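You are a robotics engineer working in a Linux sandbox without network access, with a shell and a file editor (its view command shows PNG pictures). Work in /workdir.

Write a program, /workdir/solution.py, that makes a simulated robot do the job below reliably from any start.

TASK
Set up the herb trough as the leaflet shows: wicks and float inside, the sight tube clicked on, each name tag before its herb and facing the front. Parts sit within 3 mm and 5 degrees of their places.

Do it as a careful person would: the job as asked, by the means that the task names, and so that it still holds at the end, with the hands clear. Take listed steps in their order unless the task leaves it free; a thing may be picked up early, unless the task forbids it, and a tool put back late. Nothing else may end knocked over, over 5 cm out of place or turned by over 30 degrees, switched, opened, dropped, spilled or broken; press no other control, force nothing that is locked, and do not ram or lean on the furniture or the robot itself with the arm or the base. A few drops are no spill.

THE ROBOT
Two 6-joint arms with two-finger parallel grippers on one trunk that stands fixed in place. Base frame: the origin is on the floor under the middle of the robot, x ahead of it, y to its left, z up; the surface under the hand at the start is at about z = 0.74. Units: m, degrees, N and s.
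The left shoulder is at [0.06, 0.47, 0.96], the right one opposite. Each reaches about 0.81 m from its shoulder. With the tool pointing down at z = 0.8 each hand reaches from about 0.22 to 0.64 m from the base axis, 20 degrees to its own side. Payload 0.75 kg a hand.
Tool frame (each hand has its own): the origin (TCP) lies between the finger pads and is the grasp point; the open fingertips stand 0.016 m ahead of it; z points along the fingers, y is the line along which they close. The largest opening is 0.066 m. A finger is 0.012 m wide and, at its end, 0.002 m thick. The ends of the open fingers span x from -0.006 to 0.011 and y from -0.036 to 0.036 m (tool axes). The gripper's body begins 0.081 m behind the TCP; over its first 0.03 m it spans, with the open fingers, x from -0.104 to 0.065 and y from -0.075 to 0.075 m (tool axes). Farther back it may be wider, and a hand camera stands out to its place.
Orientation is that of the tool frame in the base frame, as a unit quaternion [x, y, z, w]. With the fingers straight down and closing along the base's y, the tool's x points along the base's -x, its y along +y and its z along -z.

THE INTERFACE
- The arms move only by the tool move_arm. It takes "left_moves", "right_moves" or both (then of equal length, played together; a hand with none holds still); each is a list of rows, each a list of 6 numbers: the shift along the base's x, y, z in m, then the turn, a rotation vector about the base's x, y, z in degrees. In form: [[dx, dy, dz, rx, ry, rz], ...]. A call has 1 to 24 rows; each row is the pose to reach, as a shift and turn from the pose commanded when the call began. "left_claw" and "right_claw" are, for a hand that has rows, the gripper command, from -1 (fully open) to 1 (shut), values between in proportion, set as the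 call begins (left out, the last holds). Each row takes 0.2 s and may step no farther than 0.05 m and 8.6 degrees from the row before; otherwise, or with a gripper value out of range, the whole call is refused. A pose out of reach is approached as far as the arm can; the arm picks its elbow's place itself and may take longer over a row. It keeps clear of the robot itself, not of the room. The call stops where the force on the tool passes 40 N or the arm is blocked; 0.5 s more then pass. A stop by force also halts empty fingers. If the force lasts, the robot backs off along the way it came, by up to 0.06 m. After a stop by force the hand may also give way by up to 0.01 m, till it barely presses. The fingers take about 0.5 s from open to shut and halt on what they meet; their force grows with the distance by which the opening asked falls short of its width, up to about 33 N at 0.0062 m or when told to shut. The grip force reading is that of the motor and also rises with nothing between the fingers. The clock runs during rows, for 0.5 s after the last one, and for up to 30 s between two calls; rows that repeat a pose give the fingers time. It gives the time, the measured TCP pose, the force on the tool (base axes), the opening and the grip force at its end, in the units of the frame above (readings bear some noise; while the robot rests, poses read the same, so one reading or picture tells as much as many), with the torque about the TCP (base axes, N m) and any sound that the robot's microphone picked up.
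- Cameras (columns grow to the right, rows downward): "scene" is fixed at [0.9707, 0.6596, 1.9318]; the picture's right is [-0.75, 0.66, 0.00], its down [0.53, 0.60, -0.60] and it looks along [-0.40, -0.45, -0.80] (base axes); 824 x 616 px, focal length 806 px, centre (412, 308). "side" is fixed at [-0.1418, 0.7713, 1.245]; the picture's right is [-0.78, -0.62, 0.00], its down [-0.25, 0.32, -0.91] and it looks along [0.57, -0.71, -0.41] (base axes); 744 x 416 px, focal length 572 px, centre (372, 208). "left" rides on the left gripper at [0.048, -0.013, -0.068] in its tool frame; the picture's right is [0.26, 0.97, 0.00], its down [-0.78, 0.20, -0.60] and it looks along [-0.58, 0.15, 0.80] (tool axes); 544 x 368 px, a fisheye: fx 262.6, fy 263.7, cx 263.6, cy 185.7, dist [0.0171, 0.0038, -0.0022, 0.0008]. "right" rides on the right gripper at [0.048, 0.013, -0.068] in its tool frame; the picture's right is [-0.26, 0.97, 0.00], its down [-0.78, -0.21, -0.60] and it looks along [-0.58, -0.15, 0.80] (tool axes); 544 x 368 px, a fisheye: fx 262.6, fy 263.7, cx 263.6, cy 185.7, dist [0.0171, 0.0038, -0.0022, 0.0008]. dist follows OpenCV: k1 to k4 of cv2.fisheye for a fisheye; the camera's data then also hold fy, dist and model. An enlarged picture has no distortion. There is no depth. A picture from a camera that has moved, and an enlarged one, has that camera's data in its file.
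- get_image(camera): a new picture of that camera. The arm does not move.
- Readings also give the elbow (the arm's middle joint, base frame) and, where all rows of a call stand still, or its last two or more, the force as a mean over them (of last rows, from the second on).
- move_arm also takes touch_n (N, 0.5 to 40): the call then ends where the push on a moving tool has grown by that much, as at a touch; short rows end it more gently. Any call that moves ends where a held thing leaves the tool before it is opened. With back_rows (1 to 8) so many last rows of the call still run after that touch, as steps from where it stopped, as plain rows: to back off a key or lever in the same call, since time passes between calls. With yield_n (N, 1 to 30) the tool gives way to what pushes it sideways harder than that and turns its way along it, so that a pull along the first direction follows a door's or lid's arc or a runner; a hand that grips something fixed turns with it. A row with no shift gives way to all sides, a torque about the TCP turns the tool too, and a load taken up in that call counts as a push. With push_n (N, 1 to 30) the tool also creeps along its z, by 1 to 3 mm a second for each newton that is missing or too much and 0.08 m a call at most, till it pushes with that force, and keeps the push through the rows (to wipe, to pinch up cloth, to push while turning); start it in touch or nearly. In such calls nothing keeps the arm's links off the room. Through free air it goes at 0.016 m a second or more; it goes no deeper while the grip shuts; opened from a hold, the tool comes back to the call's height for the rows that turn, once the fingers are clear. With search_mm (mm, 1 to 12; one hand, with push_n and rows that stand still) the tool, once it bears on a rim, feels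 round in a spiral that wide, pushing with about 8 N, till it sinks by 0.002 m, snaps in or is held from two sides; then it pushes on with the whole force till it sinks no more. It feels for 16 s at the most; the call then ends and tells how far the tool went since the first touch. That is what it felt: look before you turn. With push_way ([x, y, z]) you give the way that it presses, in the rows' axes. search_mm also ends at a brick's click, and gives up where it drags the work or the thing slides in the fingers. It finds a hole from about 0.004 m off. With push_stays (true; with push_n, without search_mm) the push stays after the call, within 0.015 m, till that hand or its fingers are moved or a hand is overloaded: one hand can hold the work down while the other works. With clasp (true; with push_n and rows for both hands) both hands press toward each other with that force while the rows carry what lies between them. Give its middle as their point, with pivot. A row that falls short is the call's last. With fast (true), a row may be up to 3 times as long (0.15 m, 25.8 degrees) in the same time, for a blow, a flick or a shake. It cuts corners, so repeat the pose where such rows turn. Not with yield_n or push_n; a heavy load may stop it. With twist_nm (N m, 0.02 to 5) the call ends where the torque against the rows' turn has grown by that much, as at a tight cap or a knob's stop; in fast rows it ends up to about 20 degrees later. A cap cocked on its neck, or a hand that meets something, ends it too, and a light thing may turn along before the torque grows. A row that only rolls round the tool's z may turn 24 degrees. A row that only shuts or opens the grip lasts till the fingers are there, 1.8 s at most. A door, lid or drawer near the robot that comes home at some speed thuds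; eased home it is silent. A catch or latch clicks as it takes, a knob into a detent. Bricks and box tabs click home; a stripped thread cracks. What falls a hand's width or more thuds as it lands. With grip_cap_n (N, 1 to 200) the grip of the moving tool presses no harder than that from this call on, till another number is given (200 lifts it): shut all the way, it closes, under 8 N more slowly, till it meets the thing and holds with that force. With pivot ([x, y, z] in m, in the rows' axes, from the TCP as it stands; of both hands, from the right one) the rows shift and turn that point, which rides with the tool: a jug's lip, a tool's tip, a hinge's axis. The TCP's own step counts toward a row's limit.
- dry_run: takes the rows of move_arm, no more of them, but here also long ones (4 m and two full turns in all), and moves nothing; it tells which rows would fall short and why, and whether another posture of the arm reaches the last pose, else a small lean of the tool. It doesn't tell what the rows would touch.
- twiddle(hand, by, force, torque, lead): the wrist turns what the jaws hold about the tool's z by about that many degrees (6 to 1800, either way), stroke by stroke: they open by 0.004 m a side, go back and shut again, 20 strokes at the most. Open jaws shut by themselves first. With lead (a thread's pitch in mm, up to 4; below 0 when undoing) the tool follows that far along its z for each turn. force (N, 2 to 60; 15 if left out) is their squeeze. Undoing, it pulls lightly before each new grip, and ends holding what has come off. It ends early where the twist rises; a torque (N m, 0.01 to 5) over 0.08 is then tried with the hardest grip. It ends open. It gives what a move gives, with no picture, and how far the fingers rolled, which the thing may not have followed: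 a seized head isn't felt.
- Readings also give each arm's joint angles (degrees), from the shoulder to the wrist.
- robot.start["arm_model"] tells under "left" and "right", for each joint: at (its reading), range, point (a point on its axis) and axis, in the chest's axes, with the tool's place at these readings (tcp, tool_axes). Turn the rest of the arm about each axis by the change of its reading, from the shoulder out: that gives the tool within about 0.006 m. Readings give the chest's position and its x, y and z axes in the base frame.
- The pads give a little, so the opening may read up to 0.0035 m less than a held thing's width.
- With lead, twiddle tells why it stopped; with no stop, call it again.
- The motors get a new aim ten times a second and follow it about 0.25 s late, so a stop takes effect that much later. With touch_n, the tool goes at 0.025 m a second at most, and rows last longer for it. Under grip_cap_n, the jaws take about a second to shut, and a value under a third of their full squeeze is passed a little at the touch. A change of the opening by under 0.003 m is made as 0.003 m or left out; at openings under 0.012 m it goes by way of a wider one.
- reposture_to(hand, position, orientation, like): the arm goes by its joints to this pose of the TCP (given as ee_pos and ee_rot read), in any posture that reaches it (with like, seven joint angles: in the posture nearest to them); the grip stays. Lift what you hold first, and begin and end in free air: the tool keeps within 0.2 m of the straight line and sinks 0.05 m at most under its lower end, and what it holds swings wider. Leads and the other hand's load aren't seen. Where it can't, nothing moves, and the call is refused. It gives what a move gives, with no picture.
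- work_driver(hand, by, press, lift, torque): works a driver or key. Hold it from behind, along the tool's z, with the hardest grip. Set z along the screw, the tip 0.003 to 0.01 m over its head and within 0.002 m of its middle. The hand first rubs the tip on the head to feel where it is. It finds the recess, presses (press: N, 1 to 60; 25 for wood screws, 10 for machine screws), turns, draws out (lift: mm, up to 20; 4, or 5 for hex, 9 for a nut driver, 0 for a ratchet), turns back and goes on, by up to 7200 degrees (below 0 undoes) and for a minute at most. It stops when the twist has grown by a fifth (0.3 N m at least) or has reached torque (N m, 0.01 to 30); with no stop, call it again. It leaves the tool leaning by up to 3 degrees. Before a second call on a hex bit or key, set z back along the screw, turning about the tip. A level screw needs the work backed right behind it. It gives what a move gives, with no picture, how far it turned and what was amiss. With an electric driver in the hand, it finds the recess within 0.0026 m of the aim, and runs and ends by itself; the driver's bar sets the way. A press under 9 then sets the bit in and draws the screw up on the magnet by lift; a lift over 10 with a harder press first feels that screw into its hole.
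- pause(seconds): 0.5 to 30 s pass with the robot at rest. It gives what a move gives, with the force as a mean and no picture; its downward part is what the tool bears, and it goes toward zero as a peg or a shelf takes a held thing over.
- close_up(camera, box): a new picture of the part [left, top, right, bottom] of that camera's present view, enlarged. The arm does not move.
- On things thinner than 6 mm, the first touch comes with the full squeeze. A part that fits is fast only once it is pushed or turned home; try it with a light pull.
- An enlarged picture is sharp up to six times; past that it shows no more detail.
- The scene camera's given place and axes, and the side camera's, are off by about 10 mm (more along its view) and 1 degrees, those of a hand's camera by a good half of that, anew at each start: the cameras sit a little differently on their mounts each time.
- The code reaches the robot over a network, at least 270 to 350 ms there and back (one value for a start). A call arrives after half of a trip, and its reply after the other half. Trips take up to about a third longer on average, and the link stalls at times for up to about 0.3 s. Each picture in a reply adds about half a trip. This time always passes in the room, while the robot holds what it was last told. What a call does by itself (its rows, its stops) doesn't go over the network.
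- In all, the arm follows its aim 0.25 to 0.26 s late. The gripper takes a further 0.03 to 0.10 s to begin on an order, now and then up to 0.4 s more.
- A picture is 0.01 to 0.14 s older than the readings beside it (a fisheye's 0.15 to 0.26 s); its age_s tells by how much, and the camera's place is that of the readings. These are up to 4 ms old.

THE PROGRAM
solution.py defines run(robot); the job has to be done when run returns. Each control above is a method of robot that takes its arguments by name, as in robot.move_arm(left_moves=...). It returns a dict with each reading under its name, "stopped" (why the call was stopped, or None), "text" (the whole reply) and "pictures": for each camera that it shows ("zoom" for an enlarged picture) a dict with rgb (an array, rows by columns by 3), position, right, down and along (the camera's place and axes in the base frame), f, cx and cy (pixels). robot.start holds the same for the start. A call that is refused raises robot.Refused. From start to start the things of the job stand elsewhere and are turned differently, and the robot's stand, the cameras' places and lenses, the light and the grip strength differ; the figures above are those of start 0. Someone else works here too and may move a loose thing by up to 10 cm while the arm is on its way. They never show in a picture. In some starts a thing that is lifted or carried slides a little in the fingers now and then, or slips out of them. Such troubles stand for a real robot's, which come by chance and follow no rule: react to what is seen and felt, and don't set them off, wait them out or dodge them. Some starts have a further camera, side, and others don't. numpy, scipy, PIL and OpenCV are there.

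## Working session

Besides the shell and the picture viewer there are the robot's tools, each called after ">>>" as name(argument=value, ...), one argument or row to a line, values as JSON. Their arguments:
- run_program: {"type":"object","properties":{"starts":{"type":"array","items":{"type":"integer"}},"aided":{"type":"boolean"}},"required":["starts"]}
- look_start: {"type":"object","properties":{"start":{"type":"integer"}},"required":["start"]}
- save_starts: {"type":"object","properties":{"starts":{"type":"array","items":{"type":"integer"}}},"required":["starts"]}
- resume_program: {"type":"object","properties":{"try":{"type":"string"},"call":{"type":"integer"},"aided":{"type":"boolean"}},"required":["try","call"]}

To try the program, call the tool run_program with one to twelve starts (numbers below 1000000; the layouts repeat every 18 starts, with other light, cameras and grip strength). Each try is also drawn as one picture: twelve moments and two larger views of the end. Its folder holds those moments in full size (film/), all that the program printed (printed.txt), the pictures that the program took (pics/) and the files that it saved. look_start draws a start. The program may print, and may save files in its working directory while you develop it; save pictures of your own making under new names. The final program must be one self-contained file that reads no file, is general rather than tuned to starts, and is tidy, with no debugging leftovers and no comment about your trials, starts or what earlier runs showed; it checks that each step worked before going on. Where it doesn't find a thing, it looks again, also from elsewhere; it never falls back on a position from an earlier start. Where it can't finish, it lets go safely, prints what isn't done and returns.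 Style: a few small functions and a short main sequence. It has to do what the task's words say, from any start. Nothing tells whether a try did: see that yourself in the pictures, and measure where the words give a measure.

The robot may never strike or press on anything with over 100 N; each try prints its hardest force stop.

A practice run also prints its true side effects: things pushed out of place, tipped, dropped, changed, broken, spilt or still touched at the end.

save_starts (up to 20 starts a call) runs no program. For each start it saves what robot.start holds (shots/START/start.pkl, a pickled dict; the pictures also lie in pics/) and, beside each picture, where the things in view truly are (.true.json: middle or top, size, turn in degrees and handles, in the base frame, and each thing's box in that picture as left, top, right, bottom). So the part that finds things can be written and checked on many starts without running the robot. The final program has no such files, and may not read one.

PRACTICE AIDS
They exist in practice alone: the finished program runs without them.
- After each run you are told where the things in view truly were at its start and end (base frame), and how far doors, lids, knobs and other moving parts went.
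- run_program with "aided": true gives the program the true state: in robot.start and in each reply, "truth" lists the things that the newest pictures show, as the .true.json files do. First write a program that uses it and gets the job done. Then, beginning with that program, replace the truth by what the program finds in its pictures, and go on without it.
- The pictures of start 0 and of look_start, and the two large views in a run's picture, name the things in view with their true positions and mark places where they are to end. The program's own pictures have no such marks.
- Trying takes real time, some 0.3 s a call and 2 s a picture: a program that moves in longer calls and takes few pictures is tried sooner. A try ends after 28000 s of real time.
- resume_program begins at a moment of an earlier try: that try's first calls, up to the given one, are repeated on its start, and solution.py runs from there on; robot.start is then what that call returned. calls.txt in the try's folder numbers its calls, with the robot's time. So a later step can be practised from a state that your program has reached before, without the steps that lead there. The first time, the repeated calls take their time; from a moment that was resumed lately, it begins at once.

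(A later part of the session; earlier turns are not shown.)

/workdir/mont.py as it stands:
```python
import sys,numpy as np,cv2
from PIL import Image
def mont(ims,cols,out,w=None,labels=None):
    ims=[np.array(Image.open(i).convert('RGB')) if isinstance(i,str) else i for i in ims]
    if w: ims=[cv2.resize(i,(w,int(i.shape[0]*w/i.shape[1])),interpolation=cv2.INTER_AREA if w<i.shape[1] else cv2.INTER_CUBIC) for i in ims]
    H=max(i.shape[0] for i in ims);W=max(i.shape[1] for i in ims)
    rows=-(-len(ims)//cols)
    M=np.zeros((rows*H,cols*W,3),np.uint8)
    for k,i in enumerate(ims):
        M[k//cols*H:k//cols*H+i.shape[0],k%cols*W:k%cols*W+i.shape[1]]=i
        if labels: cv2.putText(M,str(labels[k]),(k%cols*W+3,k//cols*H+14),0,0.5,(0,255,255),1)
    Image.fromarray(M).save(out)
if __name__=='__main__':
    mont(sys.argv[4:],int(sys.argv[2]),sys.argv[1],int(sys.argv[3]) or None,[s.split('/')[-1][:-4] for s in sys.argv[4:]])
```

View /workdir/v/e1.png

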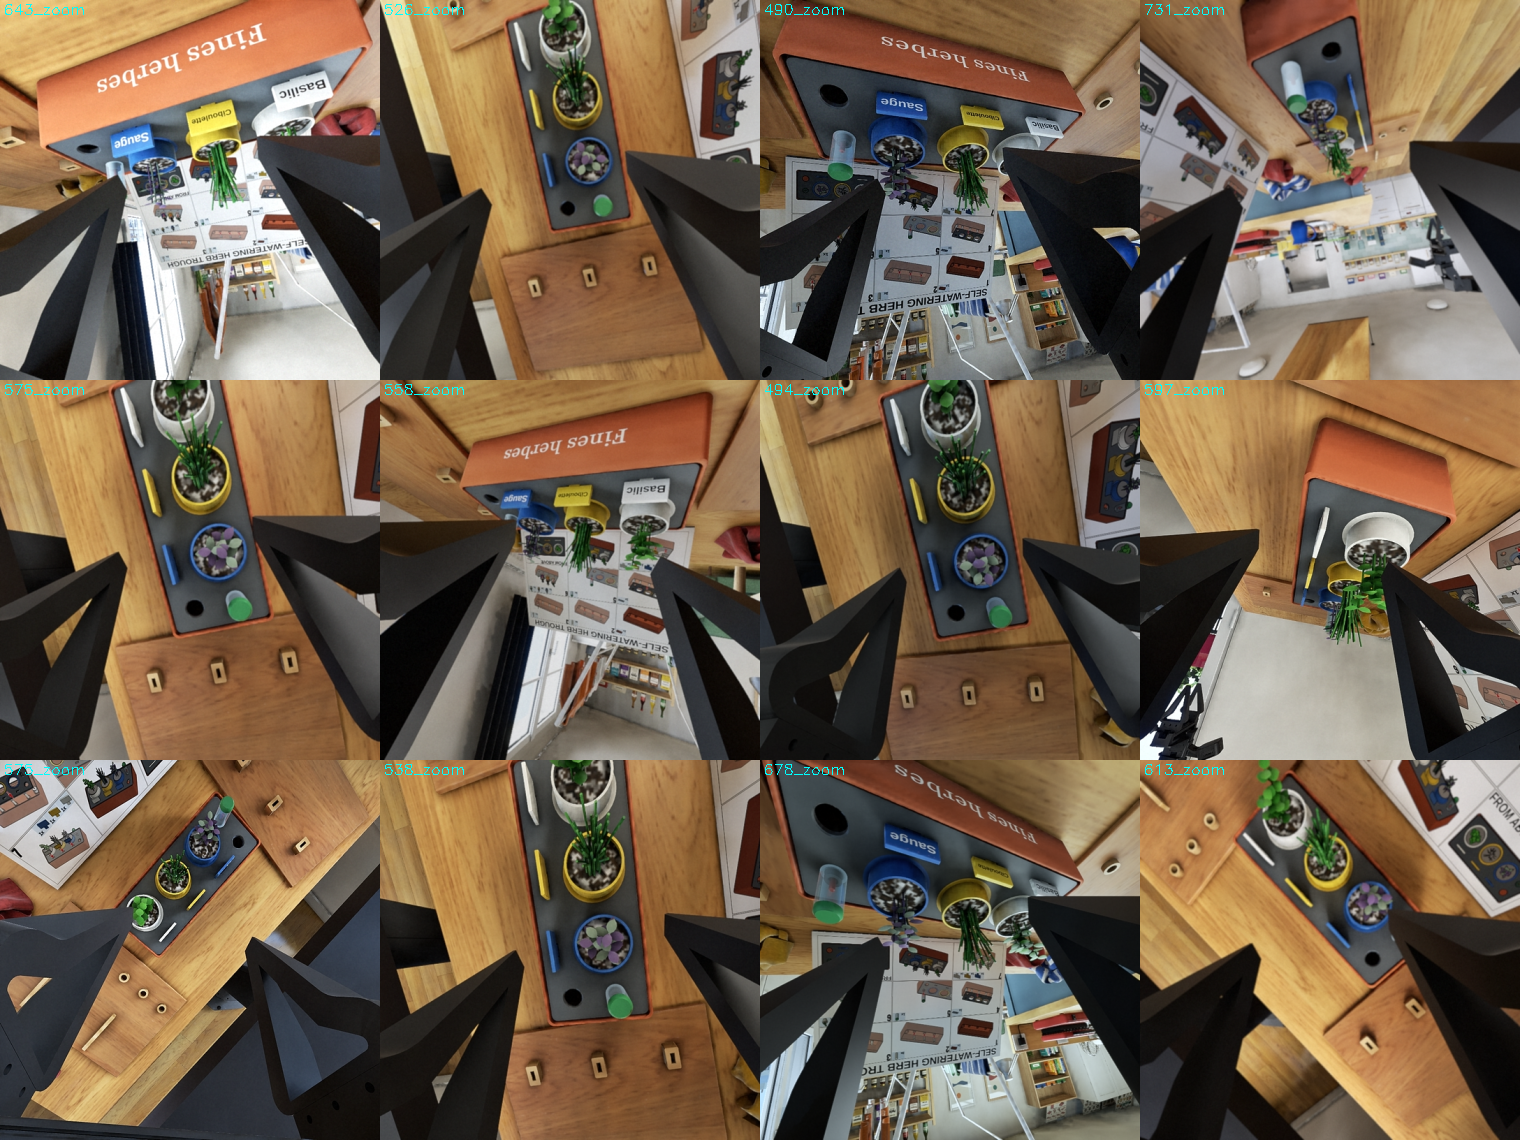

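View /workdir/v/e2.png

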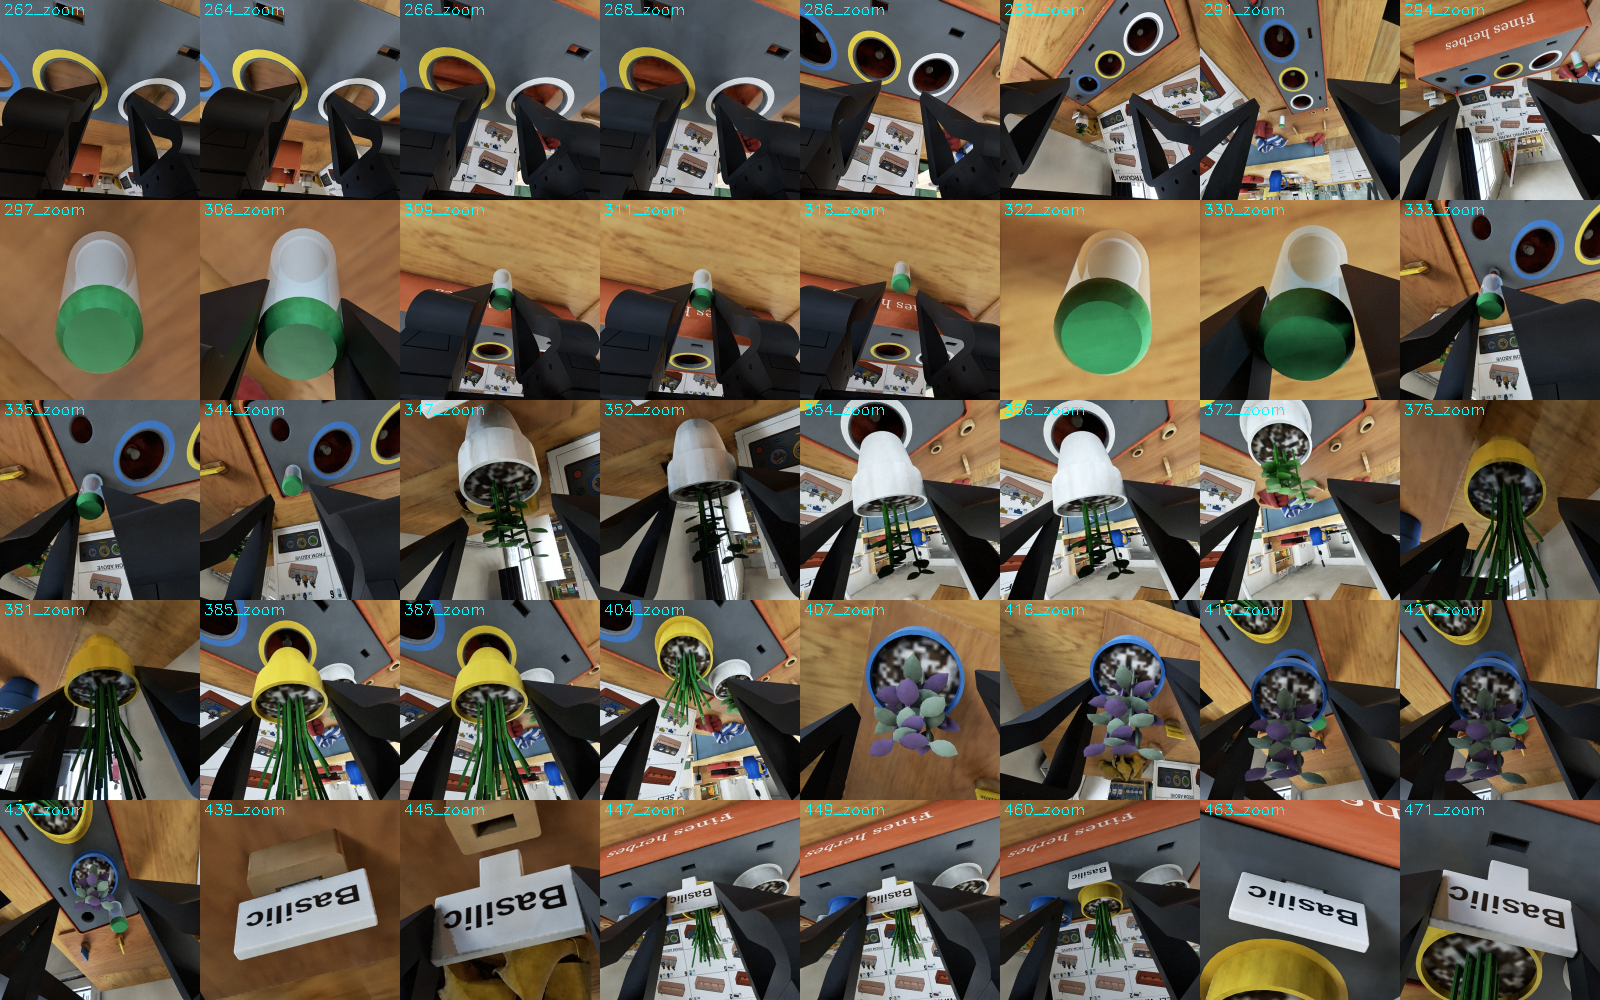

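View /workdir/v/e3.png

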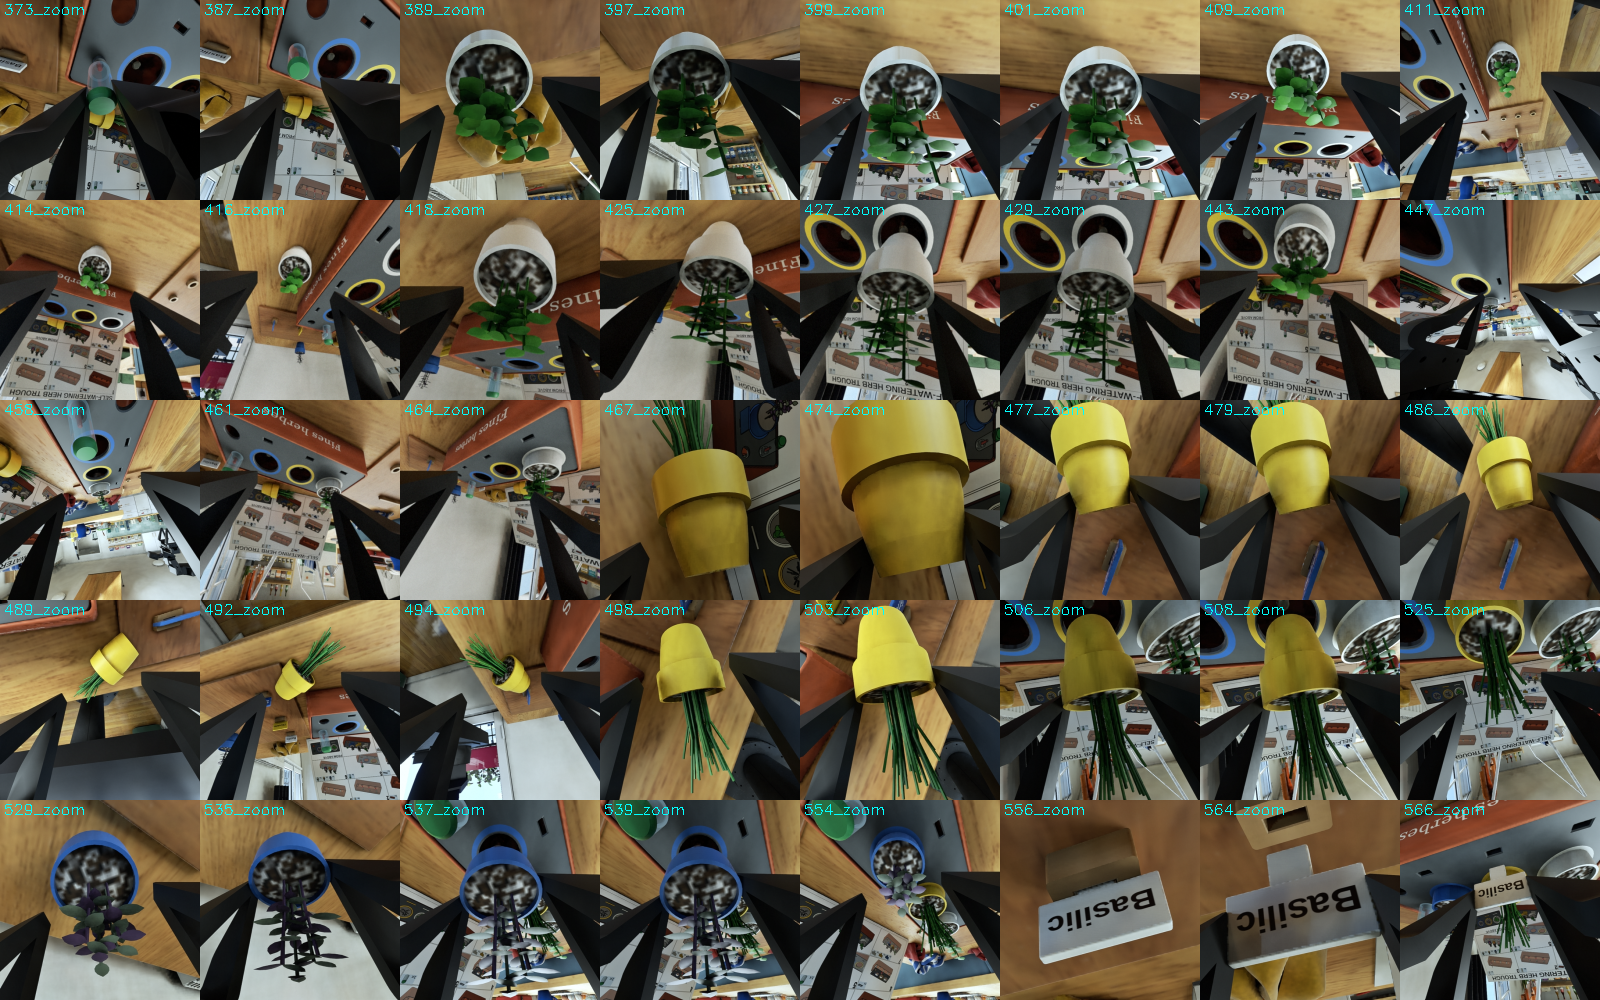

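```bash
cd /workdir && python3 - <<'E'
import glob,numpy as np
from PIL import Image
from mont import mont
f=sorted(glob.glob('runs/026_start210/pics/*.png'));n=[int(x.split('/')[-1][:3]) for x in f]
i=n.index(373);sel=f[i-13:i-8]+[f[i-1],f[i+1],f[n.index(458)]]+['runs/026_start208/pics/288_zoom.png','runs/026_start208/pics/354_zoom.png']
mont([(255*(np.array(Image.open(s).convert('RGB'))/255)**.55).astype(np.uint8) for s in sel],5,'v/e4.png',330,[s[-21:-9] for s in sel])
E
```

```text
(no output)
```

View /workdir/v/e4.png

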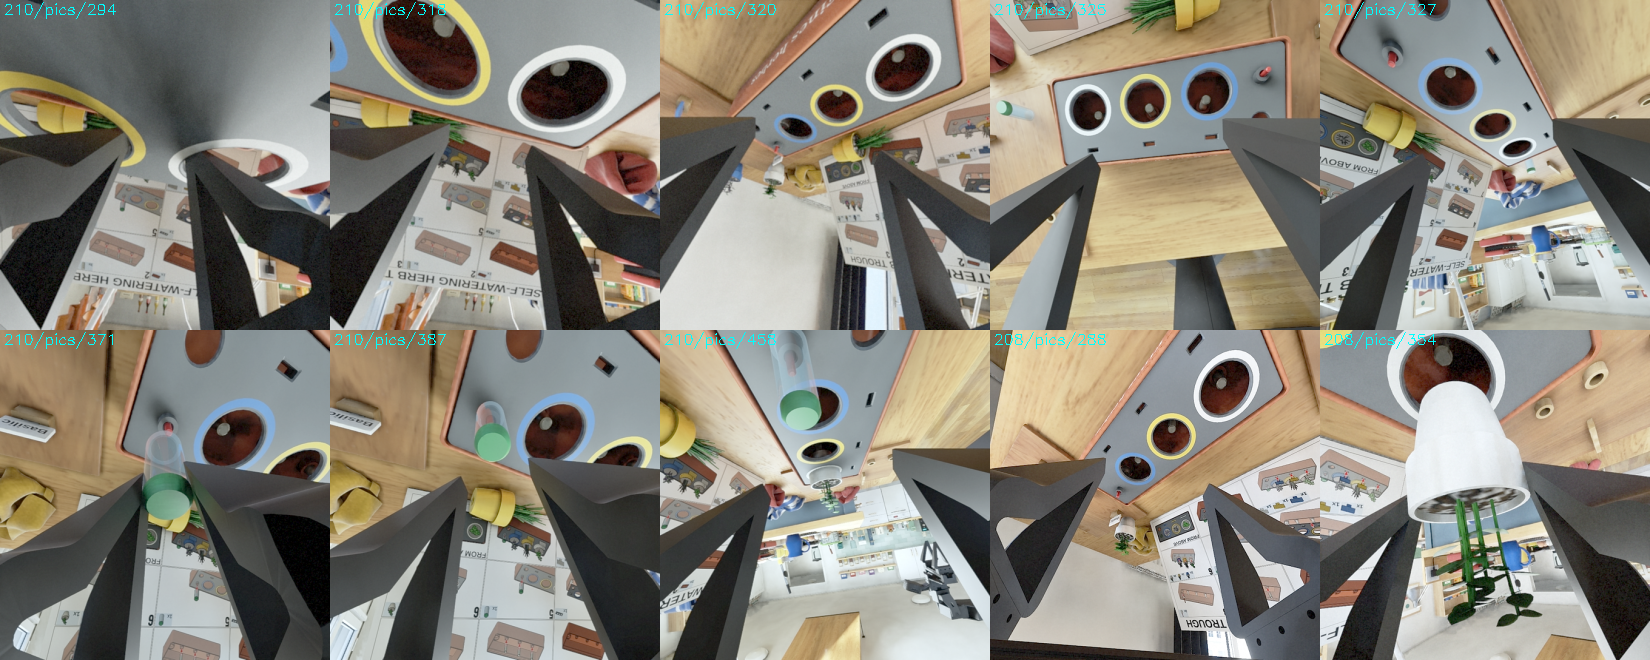

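>>> run_program(
  starts=[212,213,214,215,216,217,218,219,220,221,222,223],
)

```text
start 212: the program ran to its end; ended at 1403 s after 688 calls; force stops 0; side effects: none; picture: runs/027_start212/film.png
truly, at the start (base frame, m): herb trough middle [0.504, -0.105, 0.777], turned -85.0 degrees; trough deck middle [0.447, 0.265, 0.768], turned -2.0 degrees; basil pot middle [0.438, -0.606, 0.797], turned 114.0 degrees; basil name tag middle [0.553, -0.352, 0.769], turned -88.0 degrees; wick stick middle [0.319, 0.042, 0.761], turned 167.0 degrees; chives pot middle [0.532, -0.512, 0.806], turned -1.0 degrees; chives name tag middle [0.448, -0.355, 0.769], turned -88.0 degrees; wick stick middle [0.576, 0.057, 0.746], turned -3.0 degrees; sage pot middle [0.43, -0.452, 0.806], turned -42.0 degrees; sage name tag middle [0.344, -0.359, 0.769], turned -88.0 degrees; wick stick middle [0.602, -0.003, 0.761], turned 112.0 degrees; gauge float middle [0.492, 0.133, 0.793], turned 88.0 degrees; sight tube middle [0.562, 0.13, 0.774], turned 88.0 degrees; red sock middle [0.458, 0.425, 0.759], its own corners (two of the hem, then the upper outer ends) [[0.535, 0.437, 0.747], [0.431, 0.444, 0.741], [0.449, 0.412, 0.741], [0.446, 0.366, 0.743]], the middle of its top edge [0.483, 0.439, 0.797], 34% lying open; herb pot board middle [0.451, -0.415, 0.752], turned -88.0 degrees; batter jug middle [0.78, 0.59, 0.94], turned 180.0 degrees
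truly, at the end (base frame, m): herb trough middle [0.49, -0.098, 0.777], turned -95.0 degrees; trough deck middle [0.488, -0.098, 0.809], turned -95.0 degrees; basil pot middle [0.51, 0.002, 0.834], turned -117.0 degrees; basil name tag middle [0.456, 0.005, 0.818], turned -94.0 degrees; chives pot middle [0.503, -0.078, 0.834], turned -5.0 degrees; chives name tag middle [0.45, -0.074, 0.818], turned -94.0 degrees; wick stick middle [0.511, 0.001, 0.766], turned -147.0 degrees; sage pot middle [0.497, -0.158, 0.834], turned 139.0 degrees; sage name tag middle [0.444, -0.154, 0.818], turned -93.0 degrees; gauge float middle [0.502, -0.218, 0.789], turned -96.0 degrees; sight tube middle [0.501, -0.217, 0.838], turned -61.0 degrees; red sock middle [0.458, 0.425, 0.759], its own corners (two of the hem, then the upper outer ends) [[0.535, 0.437, 0.747], [0.431, 0.444, 0.741], [0.449, 0.412, 0.741], [0.446, 0.366, 0.743]], the middle of its top edge [0.483, 0.439, 0.797], 34% lying open; herb pot board middle [0.45, -0.415, 0.752], turned -88.0 degrees; trough deck board middle [0.445, 0.21, 0.752], turned -92.0 degrees
Trying again: the sage pot does not go into its place.
The herb trough is set up.

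start 213: the program ran to its end; ended at 896 s after 513 calls; force stops 0; side effects: none; picture: runs/027_start213/film.png
truly, at the start (base frame, m): herb trough middle [0.435, -0.01, 0.777], turned -90.0 degrees; trough deck middle [0.409, 0.367, 0.768], turned -7.0 degrees; basil pot middle [0.455, -0.314, 0.806], turned -11.0 degrees; basil name tag middle [0.505, -0.277, 0.769], turned -92.0 degrees; wick stick middle [0.548, 0.019, 0.761], turned 76.0 degrees; chives pot middle [0.553, -0.069, 0.797], turned -114.0 degrees; chives name tag middle [0.4, -0.273, 0.769], turned -92.0 degrees; wick stick middle [0.32, 0.133, 0.761], turned -169.0 degrees; sage pot middle [0.333, -0.489, 0.797], turned 41.0 degrees; sage name tag middle [0.295, -0.27, 0.769], turned -92.0 degrees; wick stick middle [0.411, 0.24, 0.77], turned -3.0 degrees; gauge float middle [0.443, 0.232, 0.793], turned 83.0 degrees; sight tube middle [0.512, 0.223, 0.774], turned 83.0 degrees; herb pot board middle [0.398, -0.333, 0.752], turned -92.0 degrees; serviette middle [0.663, -0.339, 0.76], its own corners [[0.592, -0.375, 0.751], [0.619, -0.269, 0.758], [0.621, -0.286, 0.757], [0.737, -0.435, 0.741]], 25% lying open; trough deck board middle [0.402, 0.312, 0.752], turned -97.0 degrees
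truly, at the end (base frame, m): herb trough middle [0.436, -0.009, 0.777], turned -90.0 degrees; trough deck middle [0.437, -0.009, 0.809], turned -90.0 degrees; basil pot middle [0.451, 0.091, 0.834], turned 109.0 degrees; basil name tag middle [0.397, 0.091, 0.818], turned -90.0 degrees; wick stick middle [0.45, 0.091, 0.766], turned 63.0 degrees; chives pot middle [0.451, 0.012, 0.834], turned -74.0 degrees; chives name tag middle [0.397, 0.012, 0.818], turned -90.0 degrees; wick stick middle [0.45, -0.068, 0.766], turned 105.0 degrees; sage pot middle [0.451, -0.068, 0.834], turned 85.0 degrees; sage name tag middle [0.396, -0.069, 0.818], turned -90.0 degrees; wick stick middle [0.45, 0.012, 0.766], turned -10.0 degrees; gauge float middle [0.458, -0.126, 0.789], turned 0.0 degrees; sight tube middle [0.459, -0.127, 0.838], turned 124.0 degrees; herb pot board middle [0.398, -0.334, 0.752], turned -92.0 degrees; trough deck board middle [0.402, 0.312, 0.752], turned -97.0 degrees; red sock middle [0.408, 0.525, 0.759], its own corners (two of the hem, then the upper outer ends) [[0.485, 0.537, 0.747], [0.381, 0.544, 0.741], [0.399, 0.512, 0.741], [0.396, 0.466, 0.743]], the middle of its top edge [0.433, 0.539, 0.797], 34% lying open
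The herb trough is set up.

start 214: the program ran to its end; ended at 1286 s after 695 calls; force stops 0; side effects: none; picture: runs/027_start214/film.png
truly, at the start (base frame, m): herb trough middle [0.549, -0.054, 0.777], turned -95.0 degrees; trough deck middle [0.505, 0.305, 0.768], turned 0.0 degrees; basil pot middle [0.432, -0.123, 0.769], turned -174.0 degrees; basil name tag middle [0.626, -0.306, 0.769], turned -90.0 degrees; wick stick middle [0.425, 0.046, 0.761], turned 2.0 degrees; chives pot middle [0.461, -0.586, 0.797], turned 76.0 degrees; chives name tag middle [0.521, -0.306, 0.769], turned -90.0 degrees; wick stick middle [0.379, 0.068, 0.761], turned -114.0 degrees; sage pot middle [0.577, -0.373, 0.806], turned 98.0 degrees; sage name tag middle [0.416, -0.305, 0.769], turned -90.0 degrees; wick stick middle [0.583, 0.427, 0.761], turned -9.0 degrees; gauge float middle [0.543, 0.177, 0.793], turned -152.0 degrees; sight tube middle [0.625, 0.175, 0.774], turned 90.0 degrees; trough deck board middle [0.505, 0.25, 0.752], turned -90.0 degrees; herb pot board middle [0.52, -0.366, 0.752], turned -90.0 degrees
truly, at the end (base frame, m): herb trough middle [0.511, -0.076, 0.777], turned -92.0 degrees; trough deck middle [0.512, -0.076, 0.809], turned -92.0 degrees; basil pot middle [0.53, 0.024, 0.834], turned 142.0 degrees; basil name tag middle [0.476, 0.026, 0.818], turned -92.0 degrees; wick stick middle [0.526, -0.056, 0.766], turned 37.0 degrees; chives pot middle [0.527, -0.056, 0.834], turned -115.0 degrees; chives name tag middle [0.473, -0.054, 0.818], turned -92.0 degrees; wick stick middle [0.523, -0.136, 0.766], turned -111.0 degrees; sage pot middle [0.524, -0.136, 0.834], turned -149.0 degrees; sage name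 tag middle [0.47, -0.133, 0.818], turned -92.0 degrees; wick stick middle [0.529, 0.024, 0.766], turned -87.0 degrees; gauge float middle [0.529, -0.195, 0.789], turned -173.0 degrees; sight tube middle [0.529, -0.194, 0.838], turned 33.0 degrees; red sock middle [0.508, 0.475, 0.759], its own corners (two of the hem, then the upper outer ends) [[0.585, 0.487, 0.747], [0.481, 0.494, 0.741], [0.499, 0.462, 0.741], [0.496, 0.416, 0.743]], the middle of its top edge [0.533, 0.489, 0.797], 34% lying open; herb pot board middle [0.52, -0.366, 0.752], turned -90.0 degrees; trough deck board middle [0.505, 0.25, 0.752], turned -90.0 degrees
Trying again: the trough is not where it was expected.
Trying again: the deck swings in the fingers.
The herb trough is set up.

start 215: the program ran to its end; ended at 1185 s after 626 calls; force stops 0; side effects: none; picture: runs/027_start215/film.png
truly, at the start (base frame, m): herb trough middle [0.536, -0.013, 0.777], turned -97.0 degrees; trough deck middle [0.497, 0.363, 0.768], turned -3.0 degrees; basil pot middle [0.618, -0.388, 0.806], turned 172.0 degrees; basil name tag middle [0.603, -0.279, 0.769], turned -92.0 degrees; wick stick middle [0.622, 0.159, 0.751], turned 164.0 degrees; chives pot middle [0.697, -0.482, 0.797], turned 57.0 degrees; chives name tag middle [0.498, -0.275, 0.769], turned -92.0 degrees; wick stick middle [0.357, 0.103, 0.761], turned -85.0 degrees; sage pot middle [0.406, -0.573, 0.769], turned -178.0 degrees; sage name tag middle [0.393, -0.27, 0.769], turned -92.0 degrees; wick stick middle [0.367, 0.014, 0.761], turned 106.0 degrees; gauge float middle [0.545, 0.213, 0.793], turned 50.0 degrees; sight tube middle [0.594, 0.219, 0.774], turned 120.0 degrees; herb pot board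 middle [0.496, -0.335, 0.752], turned -92.0 degrees; trough deck board middle [0.494, 0.308, 0.752], turned -93.0 degrees; serviette middle [0.763, -0.339, 0.76], its own corners [[0.692, -0.375, 0.751], [0.719, -0.269, 0.758], [0.721, -0.286, 0.757], [0.837, -0.435, 0.741]], 25% lying open
truly, at the end (base frame, m): herb trough middle [0.532, -0.01, 0.777], turned -96.0 degrees; trough deck middle [0.531, -0.01, 0.809], turned -96.0 degrees; basil pot middle [0.557, 0.088, 0.834], turned 18.0 degrees; basil name tag middle [0.502, 0.093, 0.818], turned -96.0 degrees; wick stick middle [0.557, 0.088, 0.766], turned -148.0 degrees; chives pot middle [0.548, 0.008, 0.834], turned 116.0 degrees; chives name tag middle [0.494, 0.013, 0.818], turned -96.0 degrees; wick stick middle [0.539, -0.071, 0.766], turned -134.0 degrees; sage pot middle [0.54, -0.07, 0.834], turned -95.0 degrees; sage name tag middle [0.485, -0.065, 0.818], turned -96.0 degrees; wick stick middle [0.548, 0.009, 0.766], turned 58.0 degrees; gauge float middle [0.541, -0.13, 0.789], turned 29.0 degrees; sight tube middle [0.54, -0.13, 0.838], turned -64.0 degrees; herb pot board middle [0.496, -0.334, 0.752], turned -92.0 degrees; trough deck board middle [0.494, 0.308, 0.752], turned -93.0 degrees; red sock middle [0.508, 0.525, 0.759], its own corners (two of the hem, then the upper outer ends) [[0.585, 0.537, 0.747], [0.481, 0.544, 0.741], [0.499, 0.512, 0.741], [0.496, 0.466, 0.743]], the middle of its top edge [0.533, 0.539, 0.797], 34% lying open
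The herb trough is set up.

start 216: the program ran to its end; ended at 806 s after 468 calls; force stops 0; side effects: none; picture: runs/027_start216/film.png
truly, at the start (base frame, m): herb trough middle [0.494, -0.009, 0.777], turned -87.0 degrees; trough deck middle [0.455, 0.355, 0.768], turned 0.0 degrees; basil pot middle [0.492, -0.382, 0.806], turned -18.0 degrees; basil name tag middle [0.564, -0.259, 0.769], turned -89.0 degrees; wick stick middle [0.382, -0.031, 0.761], turned 120.0 degrees; chives pot middle [0.312, -0.474, 0.797], turned -28.0 degrees; chives name tag middle [0.459, -0.261, 0.769], turned -89.0 degrees; wick stick middle [0.556, 0.482, 0.761], turned 31.0 degrees; sage pot middle [0.405, -0.267, 0.806], turned 90.0 degrees; sage name tag middle [0.354, -0.262, 0.769], turned -89.0 degrees; wick stick middle [0.556, 0.179, 0.77], turned 42.0 degrees; gauge float middle [0.509, 0.214, 0.793], turned -15.0 degrees; sight tube middle [0.575, 0.225, 0.774], turned 90.0 degrees; trough deck board middle [0.455, 0.3, 0.752], turned -90.0 degrees; herb pot board middle [0.46, -0.321, 0.752], turned -89.0 degrees; herb trough leaflet middle [0.746, -0.037, 0.873], turned -89.0 degrees
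truly, at the end (base frame, m): herb trough middle [0.494, -0.008, 0.777], turned -86.0 degrees; trough deck middle [0.494, -0.007, 0.809], turned -86.0 degrees; basil pot middle [0.501, 0.094, 0.834], turned 118.0 degrees; basil name tag middle [0.447, 0.09, 0.818], turned -86.0 degrees; wick stick middle [0.512, -0.067, 0.766], turned 93.0 degrees; chives pot middle [0.508, 0.015, 0.834], turned 119.0 degrees; chives name tag middle [0.453, 0.01, 0.818], turned -86.0 degrees; wick stick middle [0.507, 0.013, 0.766], turned 123.0 degrees; sage pot middle [0.513, -0.066, 0.834], turned 144.0 degrees; sage name tag middle [0.458, -0.07, 0.818], turned -85.0 degrees; wick stick middle [0.501, 0.093, 0.766], turned -152.0 degrees; gauge float middle [0.524, -0.124, 0.789], turned 55.0 degrees; sight tube middle [0.524, -0.124, 0.838], turned -10.0 degrees; red sock middle [0.458, 0.526, 0.759], its own corners (two of the hem, then the upper outer ends) [[0.534, 0.537, 0.747], [0.431, 0.544, 0.741], [0.449, 0.513, 0.741], [0.446, 0.466, 0.743]], the middle of its top edge [0.483, 0.539, 0.797], 34% lying open; herb pot board middle [0.459, -0.321, 0.752], turned -89.0 degrees; trough deck board middle [0.455, 0.3, 0.752], turned -90.0 degrees
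The herb trough is set up.

start 217: the program ran to its end; ended at 869 s after 489 calls; force stops 0; side effects: none; picture: runs/027_start217/film.png
truly, at the start (base frame, m): herb trough middle [0.443, -0.023, 0.777], turned -88.0 degrees; trough deck middle [0.423, 0.386, 0.768], turned 7.0 degrees; basil pot middle [0.484, -0.477, 0.797], turned 83.0 degrees; basil name tag middle [0.51, -0.26, 0.769], turned -90.0 degrees; wick stick middle [0.346, 0.103, 0.761], turned 147.0 degrees; chives pot middle [0.324, -0.124, 0.797], turned -17.0 degrees; chives name tag middle [0.405, -0.26, 0.769], turned -90.0 degrees; wick stick middle [0.355, 0.166, 0.746], turned -7.0 degrees; sage pot middle [0.371, -0.485, 0.797], turned -162.0 degrees; sage name tag middle [0.3, -0.26, 0.769], turned -90.0 degrees; wick stick middle [0.308, 0.279, 0.77], turned 18.0 degrees; gauge float middle [0.468, 0.239, 0.793], turned 91.0 degrees; sight tube middle [0.547, 0.233, 0.774], turned 145.0 degrees; herb pot board middle [0.405, -0.32, 0.752], turned -90.0 degrees; serviette middle [0.663, -0.339, 0.76], its own corners [[0.592, -0.375, 0.751], [0.619, -0.269, 0.758], [0.621, -0.286, 0.757], [0.737, -0.435, 0.741]], 25% lying open; trough deck board middle [0.417, 0.313, 0.752], turned -89.0 degrees
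truly, at the end (base frame, m): herb trough middle [0.444, -0.028, 0.777], turned -88.0 degrees; trough deck middle [0.445, -0.026, 0.809], turned -88.0 degrees; basil pot middle [0.456, 0.075, 0.834], turned -157.0 degrees; basil name tag middle [0.402, 0.072, 0.818], turned -88.0 degrees; wick stick middle [0.459, -0.006, 0.766], turned 119.0 degrees; chives pot middle [0.46, -0.005, 0.834], turned -4.0 degrees; chives name tag middle [0.405, -0.008, 0.818], turned -88.0 degrees; wick stick middle [0.456, 0.074, 0.766], turned 127.0 degrees; sage pot middle [0.462, -0.086, 0.834], turned -160.0 degrees; sage name tag middle [0.408, -0.088, 0.818], turned -87.0 degrees; wick stick middle [0.461, -0.087, 0.766], turned -142.0 degrees; gauge float middle [0.471, -0.145, 0.789], turned -14.0 degrees; sight tube middle [0.471, -0.144, 0.838], turned 123.0 degrees; red sock middle [0.408, 0.525, 0.759], its own corners (two of the hem, then the upper outer ends) [[0.485, 0.537, 0.747], [0.381, 0.544, 0.741], [0.399, 0.512, 0.741], [0.396, 0.466, 0.743]], the middle of its top edge [0.433, 0.539, 0.797], 34% lying open; herb pot board middle [0.404, -0.32, 0.752], turned -90.0 degrees; trough deck board middle [0.417, 0.313, 0.752], turned -89.0 degrees
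The herb trough is set up.

start 218: the program ran to its end; ended at 986 s after 571 calls; force stops 0; side effects: none; picture: runs/027_start218/film.png
truly, at the start (base frame, m): herb trough middle [0.516, -0.025, 0.777], turned -89.0 degrees; trough deck middle [0.522, 0.347, 0.768], turned -3.0 degrees; basil pot middle [0.61, -0.421, 0.806], turned -41.0 degrees; basil name tag middle [0.61, -0.26, 0.769], turned -90.0 degrees; wick stick middle [0.329, 0.294, 0.746], turned -99.0 degrees; chives pot middle [0.362, -0.378, 0.806], turned -100.0 degrees; chives name tag middle [0.505, -0.26, 0.769], turned -90.0 degrees; wick stick middle [0.415, -0.028, 0.761], turned 9.0 degrees; sage pot middle [0.527, -0.531, 0.797], turned -86.0 degrees; sage name tag middle [0.4, -0.26, 0.769], turned -90.0 degrees; wick stick middle [0.341, 0.035, 0.761], turned 108.0 degrees; gauge float middle [0.582, 0.196, 0.793], turned -39.0 degrees; sight tube middle [0.636, 0.212, 0.774], turned 87.0 degrees; herb pot board middle [0.505, -0.32, 0.752], turned -90.0 degrees; trough deck board middle [0.52, 0.292, 0.752], turned -93.0 degrees
truly, at the end (base frame, m): herb trough middle [0.518, -0.023, 0.777], turned -89.0 degrees; trough deck middle [0.517, -0.022, 0.809], turned -89.0 degrees; basil pot middle [0.529, 0.078, 0.834], turned -100.0 degrees; basil name tag middle [0.475, 0.077, 0.818], turned -90.0 degrees; wick stick middle [0.53, 0.077, 0.766], turned 116.0 degrees; chives pot middle [0.532, -0.002, 0.834], turned 0.0 degrees; chives name tag middle [0.476, -0.002, 0.818], turned -89.0 degrees; wick stick middle [0.532, -0.003, 0.766], turned -55.0 degrees; sage pot middle [0.532, -0.082, 0.834], turned 141.0 degrees; sage name tag middle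 [0.477, -0.083, 0.818], turned -89.0 degrees; wick stick middle [0.532, -0.082, 0.766], turned 18.0 degrees; gauge float middle [0.541, -0.14, 0.789], turned -106.0 degrees; sight tube middle [0.54, -0.14, 0.838], turned 101.0 degrees; red sock middle [0.508, 0.525, 0.759], its own corners (two of the hem, then the upper outer ends) [[0.585, 0.537, 0.747], [0.481, 0.544, 0.741], [0.499, 0.512, 0.741], [0.496, 0.466, 0.743]], the middle of its top edge [0.533, 0.539, 0.797], 34% lying open; herb pot board middle [0.505, -0.32, 0.752], turned -90.0 degrees; trough deck board middle [0.52, 0.292, 0.752], turned -93.0 degrees
The herb trough is set up.

start 219: the program ran to its end; ended at 973 s after 521 calls; force stops 0; side effects: none; picture: runs/027_start219/film.png
truly, at the start (base frame, m): herb trough middle [0.437, -0.016, 0.777], turned -92.0 degrees; trough deck middle [0.413, 0.368, 0.768], turned 4.0 degrees; basil pot middle [0.548, -0.483, 0.797], turned -158.0 degrees; basil name tag middle [0.513, -0.262, 0.769], turned -88.0 degrees; wick stick middle [0.24, 0.077, 0.761], turned -113.0 degrees; chives pot middle [0.293, -0.01, 0.797], turned -57.0 degrees; chives name tag middle [0.408, -0.265, 0.769], turned -88.0 degrees; wick stick middle [0.346, 0.151, 0.761], turned -4.0 degrees; sage pot middle [0.29, -0.406, 0.806], turned 160.0 degrees; sage name tag middle [0.303, -0.268, 0.769], turned -88.0 degrees; wick stick middle [0.583, 0.283, 0.77], turned -93.0 degrees; gauge float middle [0.465, 0.254, 0.793], turned -141.0 degrees; sight tube middle [0.542, 0.246, 0.774], turned 94.0 degrees; herb pot board middle [0.41, -0.325, 0.752], turned -88.0 degrees; trough deck board middle [0.417, 0.313, 0.752], turned -86.0 degrees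; herb trough leaflet middle [0.715, -0.03, 0.873], turned -89.0 degrees
truly, at the end (base frame, m): herb trough middle [0.437, -0.014, 0.777], turned -92.0 degrees; trough deck middle [0.437, -0.013, 0.809], turned -92.0 degrees; basil pot middle [0.455, 0.087, 0.834], turned -33.0 degrees; basil name tag middle [0.4, 0.087, 0.818], turned -92.0 degrees; wick stick middle [0.449, -0.074, 0.766], turned 72.0 degrees; chives pot middle [0.453, 0.005, 0.834], turned -37.0 degrees; chives name tag middle [0.398, 0.008, 0.818], turned -92.0 degrees; wick stick middle [0.452, 0.005, 0.766], turned 35.0 degrees; sage pot middle [0.45, -0.074, 0.834], turned -131.0 degrees; sage name tag middle [0.395, -0.073, 0.818], turned -91.0 degrees; wick stick middle [0.454, 0.086, 0.766], turned -78.0 degrees; gauge float middle [0.455, -0.132, 0.789], turned -106.0 degrees; sight tube middle [0.456, -0.132, 0.838], turned -114.0 degrees; herb pot board middle [0.409, -0.325, 0.752], turned -88.0 degrees; red sock middle [0.408, 0.526, 0.759], its own corners (two of the hem, then the upper outer ends) [[0.484, 0.537, 0.747], [0.381, 0.544, 0.741], [0.399, 0.513, 0.741], [0.396, 0.466, 0.743]], the middle of its top edge [0.433, 0.539, 0.797], 34% lying open; trough deck board middle [0.417, 0.313, 0.752], turned -86.0 degrees
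Trying again: the chives pot slipped from the fingers.
The herb trough is set up.

start 220: the program ran to its end; ended at 810 s after 439 calls; force stops 0; side effects: none; picture: runs/027_start220/film.png
truly, at the start (base frame, m): herb trough middle [0.499, -0.056, 0.777], turned -88.0 degrees; trough deck middle [0.475, 0.309, 0.768], turned -2.0 degrees; basil pot middle [0.401, -0.332, 0.806], turned 101.0 degrees; basil name tag middle [0.555, -0.311, 0.769], turned -86.0 degrees; wick stick middle [0.306, -0.021, 0.761], turned 164.0 degrees; chives pot middle [0.574, -0.41, 0.806], turned -65.0 degrees; chives name tag middle [0.45, -0.319, 0.769], turned -86.0 degrees; wick stick middle [0.37, -0.045, 0.761], turned 109.0 degrees; sage pot middle [0.467, -0.485, 0.806], turned 3.0 degrees; sage name tag middle [0.346, -0.327, 0.769], turned -86.0 degrees; wick stick middle [0.372, 0.166, 0.77], turned 160.0 degrees; gauge float middle [0.516, 0.164, 0.793], turned -163.0 degrees; sight tube middle [0.589, 0.174, 0.774], turned 88.0 degrees; trough deck board middle [0.472, 0.254, 0.752], turned -92.0 degrees; herb pot board middle [0.455, -0.379, 0.752], turned -86.0 degrees; herb trough leaflet middle [0.763, -0.075, 0.873], turned -92.0 degrees
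truly, at the end (base frame, m): herb trough middle [0.5, -0.054, 0.777], turned -88.0 degrees; trough deck middle [0.5, -0.054, 0.809], turned -88.0 degrees; basil pot middle [0.511, 0.047, 0.834], turned -133.0 degrees; basil name tag middle [0.457, 0.044, 0.818], turned -88.0 degrees; wick stick middle [0.516, -0.114, 0.766], turned -5.0 degrees; chives pot middle [0.514, -0.033, 0.834], turned 19.0 degrees; chives name tag middle [0.459, -0.036, 0.818], turned -88.0 degrees; wick stick middle [0.513, -0.034, 0.766], turned 154.0 degrees; sage pot middle [0.517, -0.113, 0.834], turned 168.0 degrees; sage name tag middle [0.463, -0.115, 0.818], turned -88.0 degrees; wick stick middle [0.511, 0.046, 0.766], turned 152.0 degrees; gauge float middle [0.526, -0.171, 0.789], turned -35.0 degrees; sight tube middle [0.527, -0.171, 0.838], turned 23.0 degrees; herb pot board middle [0.454, -0.379, 0.752], turned -86.0 degrees; red sock middle [0.458, 0.475, 0.759], its own corners (two of the hem, then the upper outer ends) [[0.535, 0.487, 0.747], [0.431, 0.494, 0.741], [0.449, 0.462, 0.741], [0.446, 0.416, 0.743]], the middle of its top edge [0.483, 0.489, 0.797], 34% lying open; trough deck board middle [0.472, 0.254, 0.752], turned -92.0 degrees
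The herb trough is set up.

start 221: the program ran to its end; ended at 1453 s after 744 calls; force stops 0; side effects: none; picture: runs/027_start221/film.png
truly, at the start (base frame, m): herb trough middle [0.54, -0.004, 0.777], turned -87.0 degrees; trough deck middle [0.483, 0.359, 0.768], turned 1.0 degrees; basil pot middle [0.696, -0.067, 0.769], turned -18.0 degrees; basil name tag middle [0.611, -0.254, 0.769], turned -86.0 degrees; wick stick middle [0.35, 0.074, 0.761], turned -71.0 degrees; chives pot middle [0.385, -0.098, 0.797], turned -85.0 degrees; chives name tag middle [0.506, -0.262, 0.769], turned -86.0 degrees; wick stick middle [0.506, 0.192, 0.77], turned 66.0 degrees; sage pot middle [0.661, -0.568, 0.769], turned -173.0 degrees; sage name tag middle [0.401, -0.269, 0.769], turned -86.0 degrees; wick stick middle [0.373, 0.142, 0.761], turned 145.0 degrees; gauge float middle [0.534, 0.229, 0.793], turned 91.0 degrees; sight tube middle [0.604, 0.23, 0.774], turned 91.0 degrees; herb pot board middle [0.51, -0.321, 0.752], turned -86.0 degrees; trough deck board middle [0.483, 0.304, 0.752], turned -89.0 degrees
truly, at the end (base frame, m): herb trough middle [0.524, 0.006, 0.777], turned -83.0 degrees; trough deck middle [0.523, 0.006, 0.809], turned -83.0 degrees; basil pot middle [0.527, 0.107, 0.834], turned -54.0 degrees; basil name tag middle [0.471, 0.1, 0.818], turned -83.0 degrees; wick stick middle [0.545, -0.053, 0.766], turned -63.0 degrees; chives pot middle [0.535, 0.028, 0.834], turned 27.0 degrees; chives name tag middle [0.481, 0.021, 0.818], turned -84.0 degrees; wick stick middle [0.527, 0.107, 0.766], turned 82.0 degrees; sage pot middle [0.544, -0.053, 0.834], turned -51.0 degrees; sage name tag middle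 [0.49, -0.058, 0.818], turned -83.0 degrees; wick stick middle [0.536, 0.027, 0.766], turned -154.0 degrees; gauge float middle [0.56, -0.109, 0.789], turned -1.0 degrees; sight tube middle [0.559, -0.108, 0.838], turned 81.0 degrees; trough deck board middle [0.483, 0.304, 0.752], turned -89.0 degrees; herb pot board middle [0.51, -0.321, 0.752], turned -86.0 degrees; red sock middle [0.508, 0.526, 0.759], its own corners (two of the hem, then the upper outer ends) [[0.584, 0.537, 0.747], [0.481, 0.544, 0.741], [0.499, 0.513, 0.741], [0.496, 0.466, 0.743]], the middle of its top edge [0.533, 0.539, 0.797], 34% lying open
Trying again: no free way was found for the right arm.
The herb trough is set up.

start 222: the program ran to its end; ended at 955 s after 545 calls; force stops 0; side effects: none; picture: runs/027_start222/film.png
truly, at the start (base frame, m): herb trough middle [0.493, -0.026, 0.777], turned -88.0 degrees; trough deck middle [0.467, 0.361, 0.768], turned 0.0 degrees; basil pot middle [0.613, -0.165, 0.797], turned -18.0 degrees; basil name tag middle [0.555, -0.262, 0.769], turned -89.0 degrees; wick stick middle [0.556, 0.264, 0.77], turned 95.0 degrees; chives pot middle [0.511, -0.445, 0.806], turned 10.0 degrees; chives name tag middle [0.45, -0.263, 0.769], turned -89.0 degrees; wick stick middle [0.614, 0.07, 0.761], turned 25.0 degrees; sage pot middle [0.368, -0.424, 0.806], turned 34.0 degrees; sage name tag middle [0.345, -0.265, 0.769], turned -89.0 degrees; wick stick middle [0.638, 0.121, 0.761], turned -103.0 degrees; gauge float middle [0.516, 0.231, 0.793], turned 90.0 degrees; sight tube middle [0.586, 0.23, 0.774], turned 90.0 degrees; herb pot board middle [0.451, -0.323, 0.752], turned -89.0 degrees; trough deck board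 middle [0.467, 0.306, 0.752], turned -90.0 degrees
truly, at the end (base frame, m): herb trough middle [0.465, -0.026, 0.777], turned -88.0 degrees; trough deck middle [0.465, -0.025, 0.809], turned -88.0 degrees; basil pot middle [0.476, 0.075, 0.834], turned -36.0 degrees; basil name tag middle [0.422, 0.074, 0.818], turned -88.0 degrees; wick stick middle [0.482, -0.085, 0.766], turned -15.0 degrees; chives pot middle [0.479, -0.004, 0.834], turned 117.0 degrees; chives name tag middle [0.425, -0.006, 0.818], turned -88.0 degrees; wick stick middle [0.479, -0.005, 0.766], turned 1.0 degrees; sage pot middle [0.482, -0.084, 0.834], turned -121.0 degrees; sage name tag middle [0.427, -0.087, 0.818], turned -87.0 degrees; wick stick middle [0.476, 0.074, 0.766], turned -71.0 degrees; gauge float middle [0.492, -0.142, 0.789], turned -26.0 degrees; sight tube middle [0.491, -0.142, 0.838], turned -66.0 degrees; herb pot board middle [0.45, -0.323, 0.752], turned -89.0 degrees; red sock middle [0.458, 0.525, 0.759], its own corners (two of the hem, then the upper outer ends) [[0.535, 0.537, 0.747], [0.431, 0.544, 0.741], [0.449, 0.512, 0.741], [0.446, 0.466, 0.743]], the middle of its top edge [0.483, 0.539, 0.797], 34% lying open; trough deck board middle [0.467, 0.306, 0.752], turned -90.0 degrees
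The herb trough is set up.

start 223: the program ran to its end; ended at 943 s after 508 calls; force stops 0; side effects: none; picture: runs/027_start223/film.png
truly, at the start (base frame, m): herb trough middle [0.487, -0.061, 0.777], turned -89.0 degrees; trough deck middle [0.474, 0.307, 0.768], turned 168.0 degrees; basil pot middle [0.582, -0.495, 0.806], turned 59.0 degrees; basil name tag middle [0.565, -0.314, 0.769], turned -95.0 degrees; wick stick middle [0.293, -0.114, 0.761], turned -29.0 degrees; chives pot middle [0.445, -0.621, 0.769], turned 172.0 degrees; chives name tag middle [0.461, -0.305, 0.769], turned -95.0 degrees; wick stick middle [0.381, -0.108, 0.761], turned 31.0 degrees; sage pot middle [0.309, -0.468, 0.806], turned -9.0 degrees; sage name tag middle [0.356, -0.297, 0.769], turned -95.0 degrees; wick stick middle [0.363, 0.028, 0.761], turned 53.0 degrees; gauge float middle [0.513, 0.165, 0.793], turned 64.0 degrees; sight tube middle [0.558, 0.172, 0.774], turned 53.0 degrees; trough deck board middle [0.451, 0.242, 0.752], turned -93.0 degrees; herb pot board middle [0.456, -0.365, 0.752], turned -95.0 degrees; herb trough leaflet middle [0.768, -0.086, 0.873], turned -88.0 degrees
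truly, at the end (base frame, m): herb trough middle [0.487, -0.06, 0.777], turned -89.0 degrees; trough deck middle [0.488, -0.059, 0.809], turned -89.0 degrees; basil pot middle [0.501, 0.042, 0.834], turned 180.0 degrees; basil name tag middle [0.446, 0.04, 0.818], turned -89.0 degrees; wick stick middle [0.502, -0.119, 0.766], turned -33.0 degrees; chives pot middle [0.502, -0.039, 0.834], turned -90.0 degrees; chives name tag middle [0.448, -0.039, 0.818], turned -89.0 degrees; wick stick middle [0.5, 0.041, 0.766], turned 95.0 degrees; sage pot middle [0.503, -0.118, 0.834], turned -126.0 degrees; sage name tag middle [0.449, -0.12, 0.818], turned -89.0 degrees; wick stick middle [0.501, -0.039, 0.766], turned -19.0 degrees; gauge float middle [0.511, -0.177, 0.789], turned -149.0 degrees; sight tube middle [0.512, -0.177, 0.838], turned 106.0 degrees; red sock middle [0.458, 0.475, 0.759], its own corners (two of the hem, then the upper outer ends) [[0.535, 0.487, 0.747], [0.431, 0.494, 0.741], [0.449, 0.462, 0.741], [0.446, 0.416, 0.743]], the middle of its top edge [0.483, 0.489, 0.797], 34% lying open; herb pot board middle [0.455, -0.365, 0.752], turned -95.0 degrees; trough deck board middle [0.442, 0.243, 0.752], turned -93.0 degrees
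The herb trough is set up.
```

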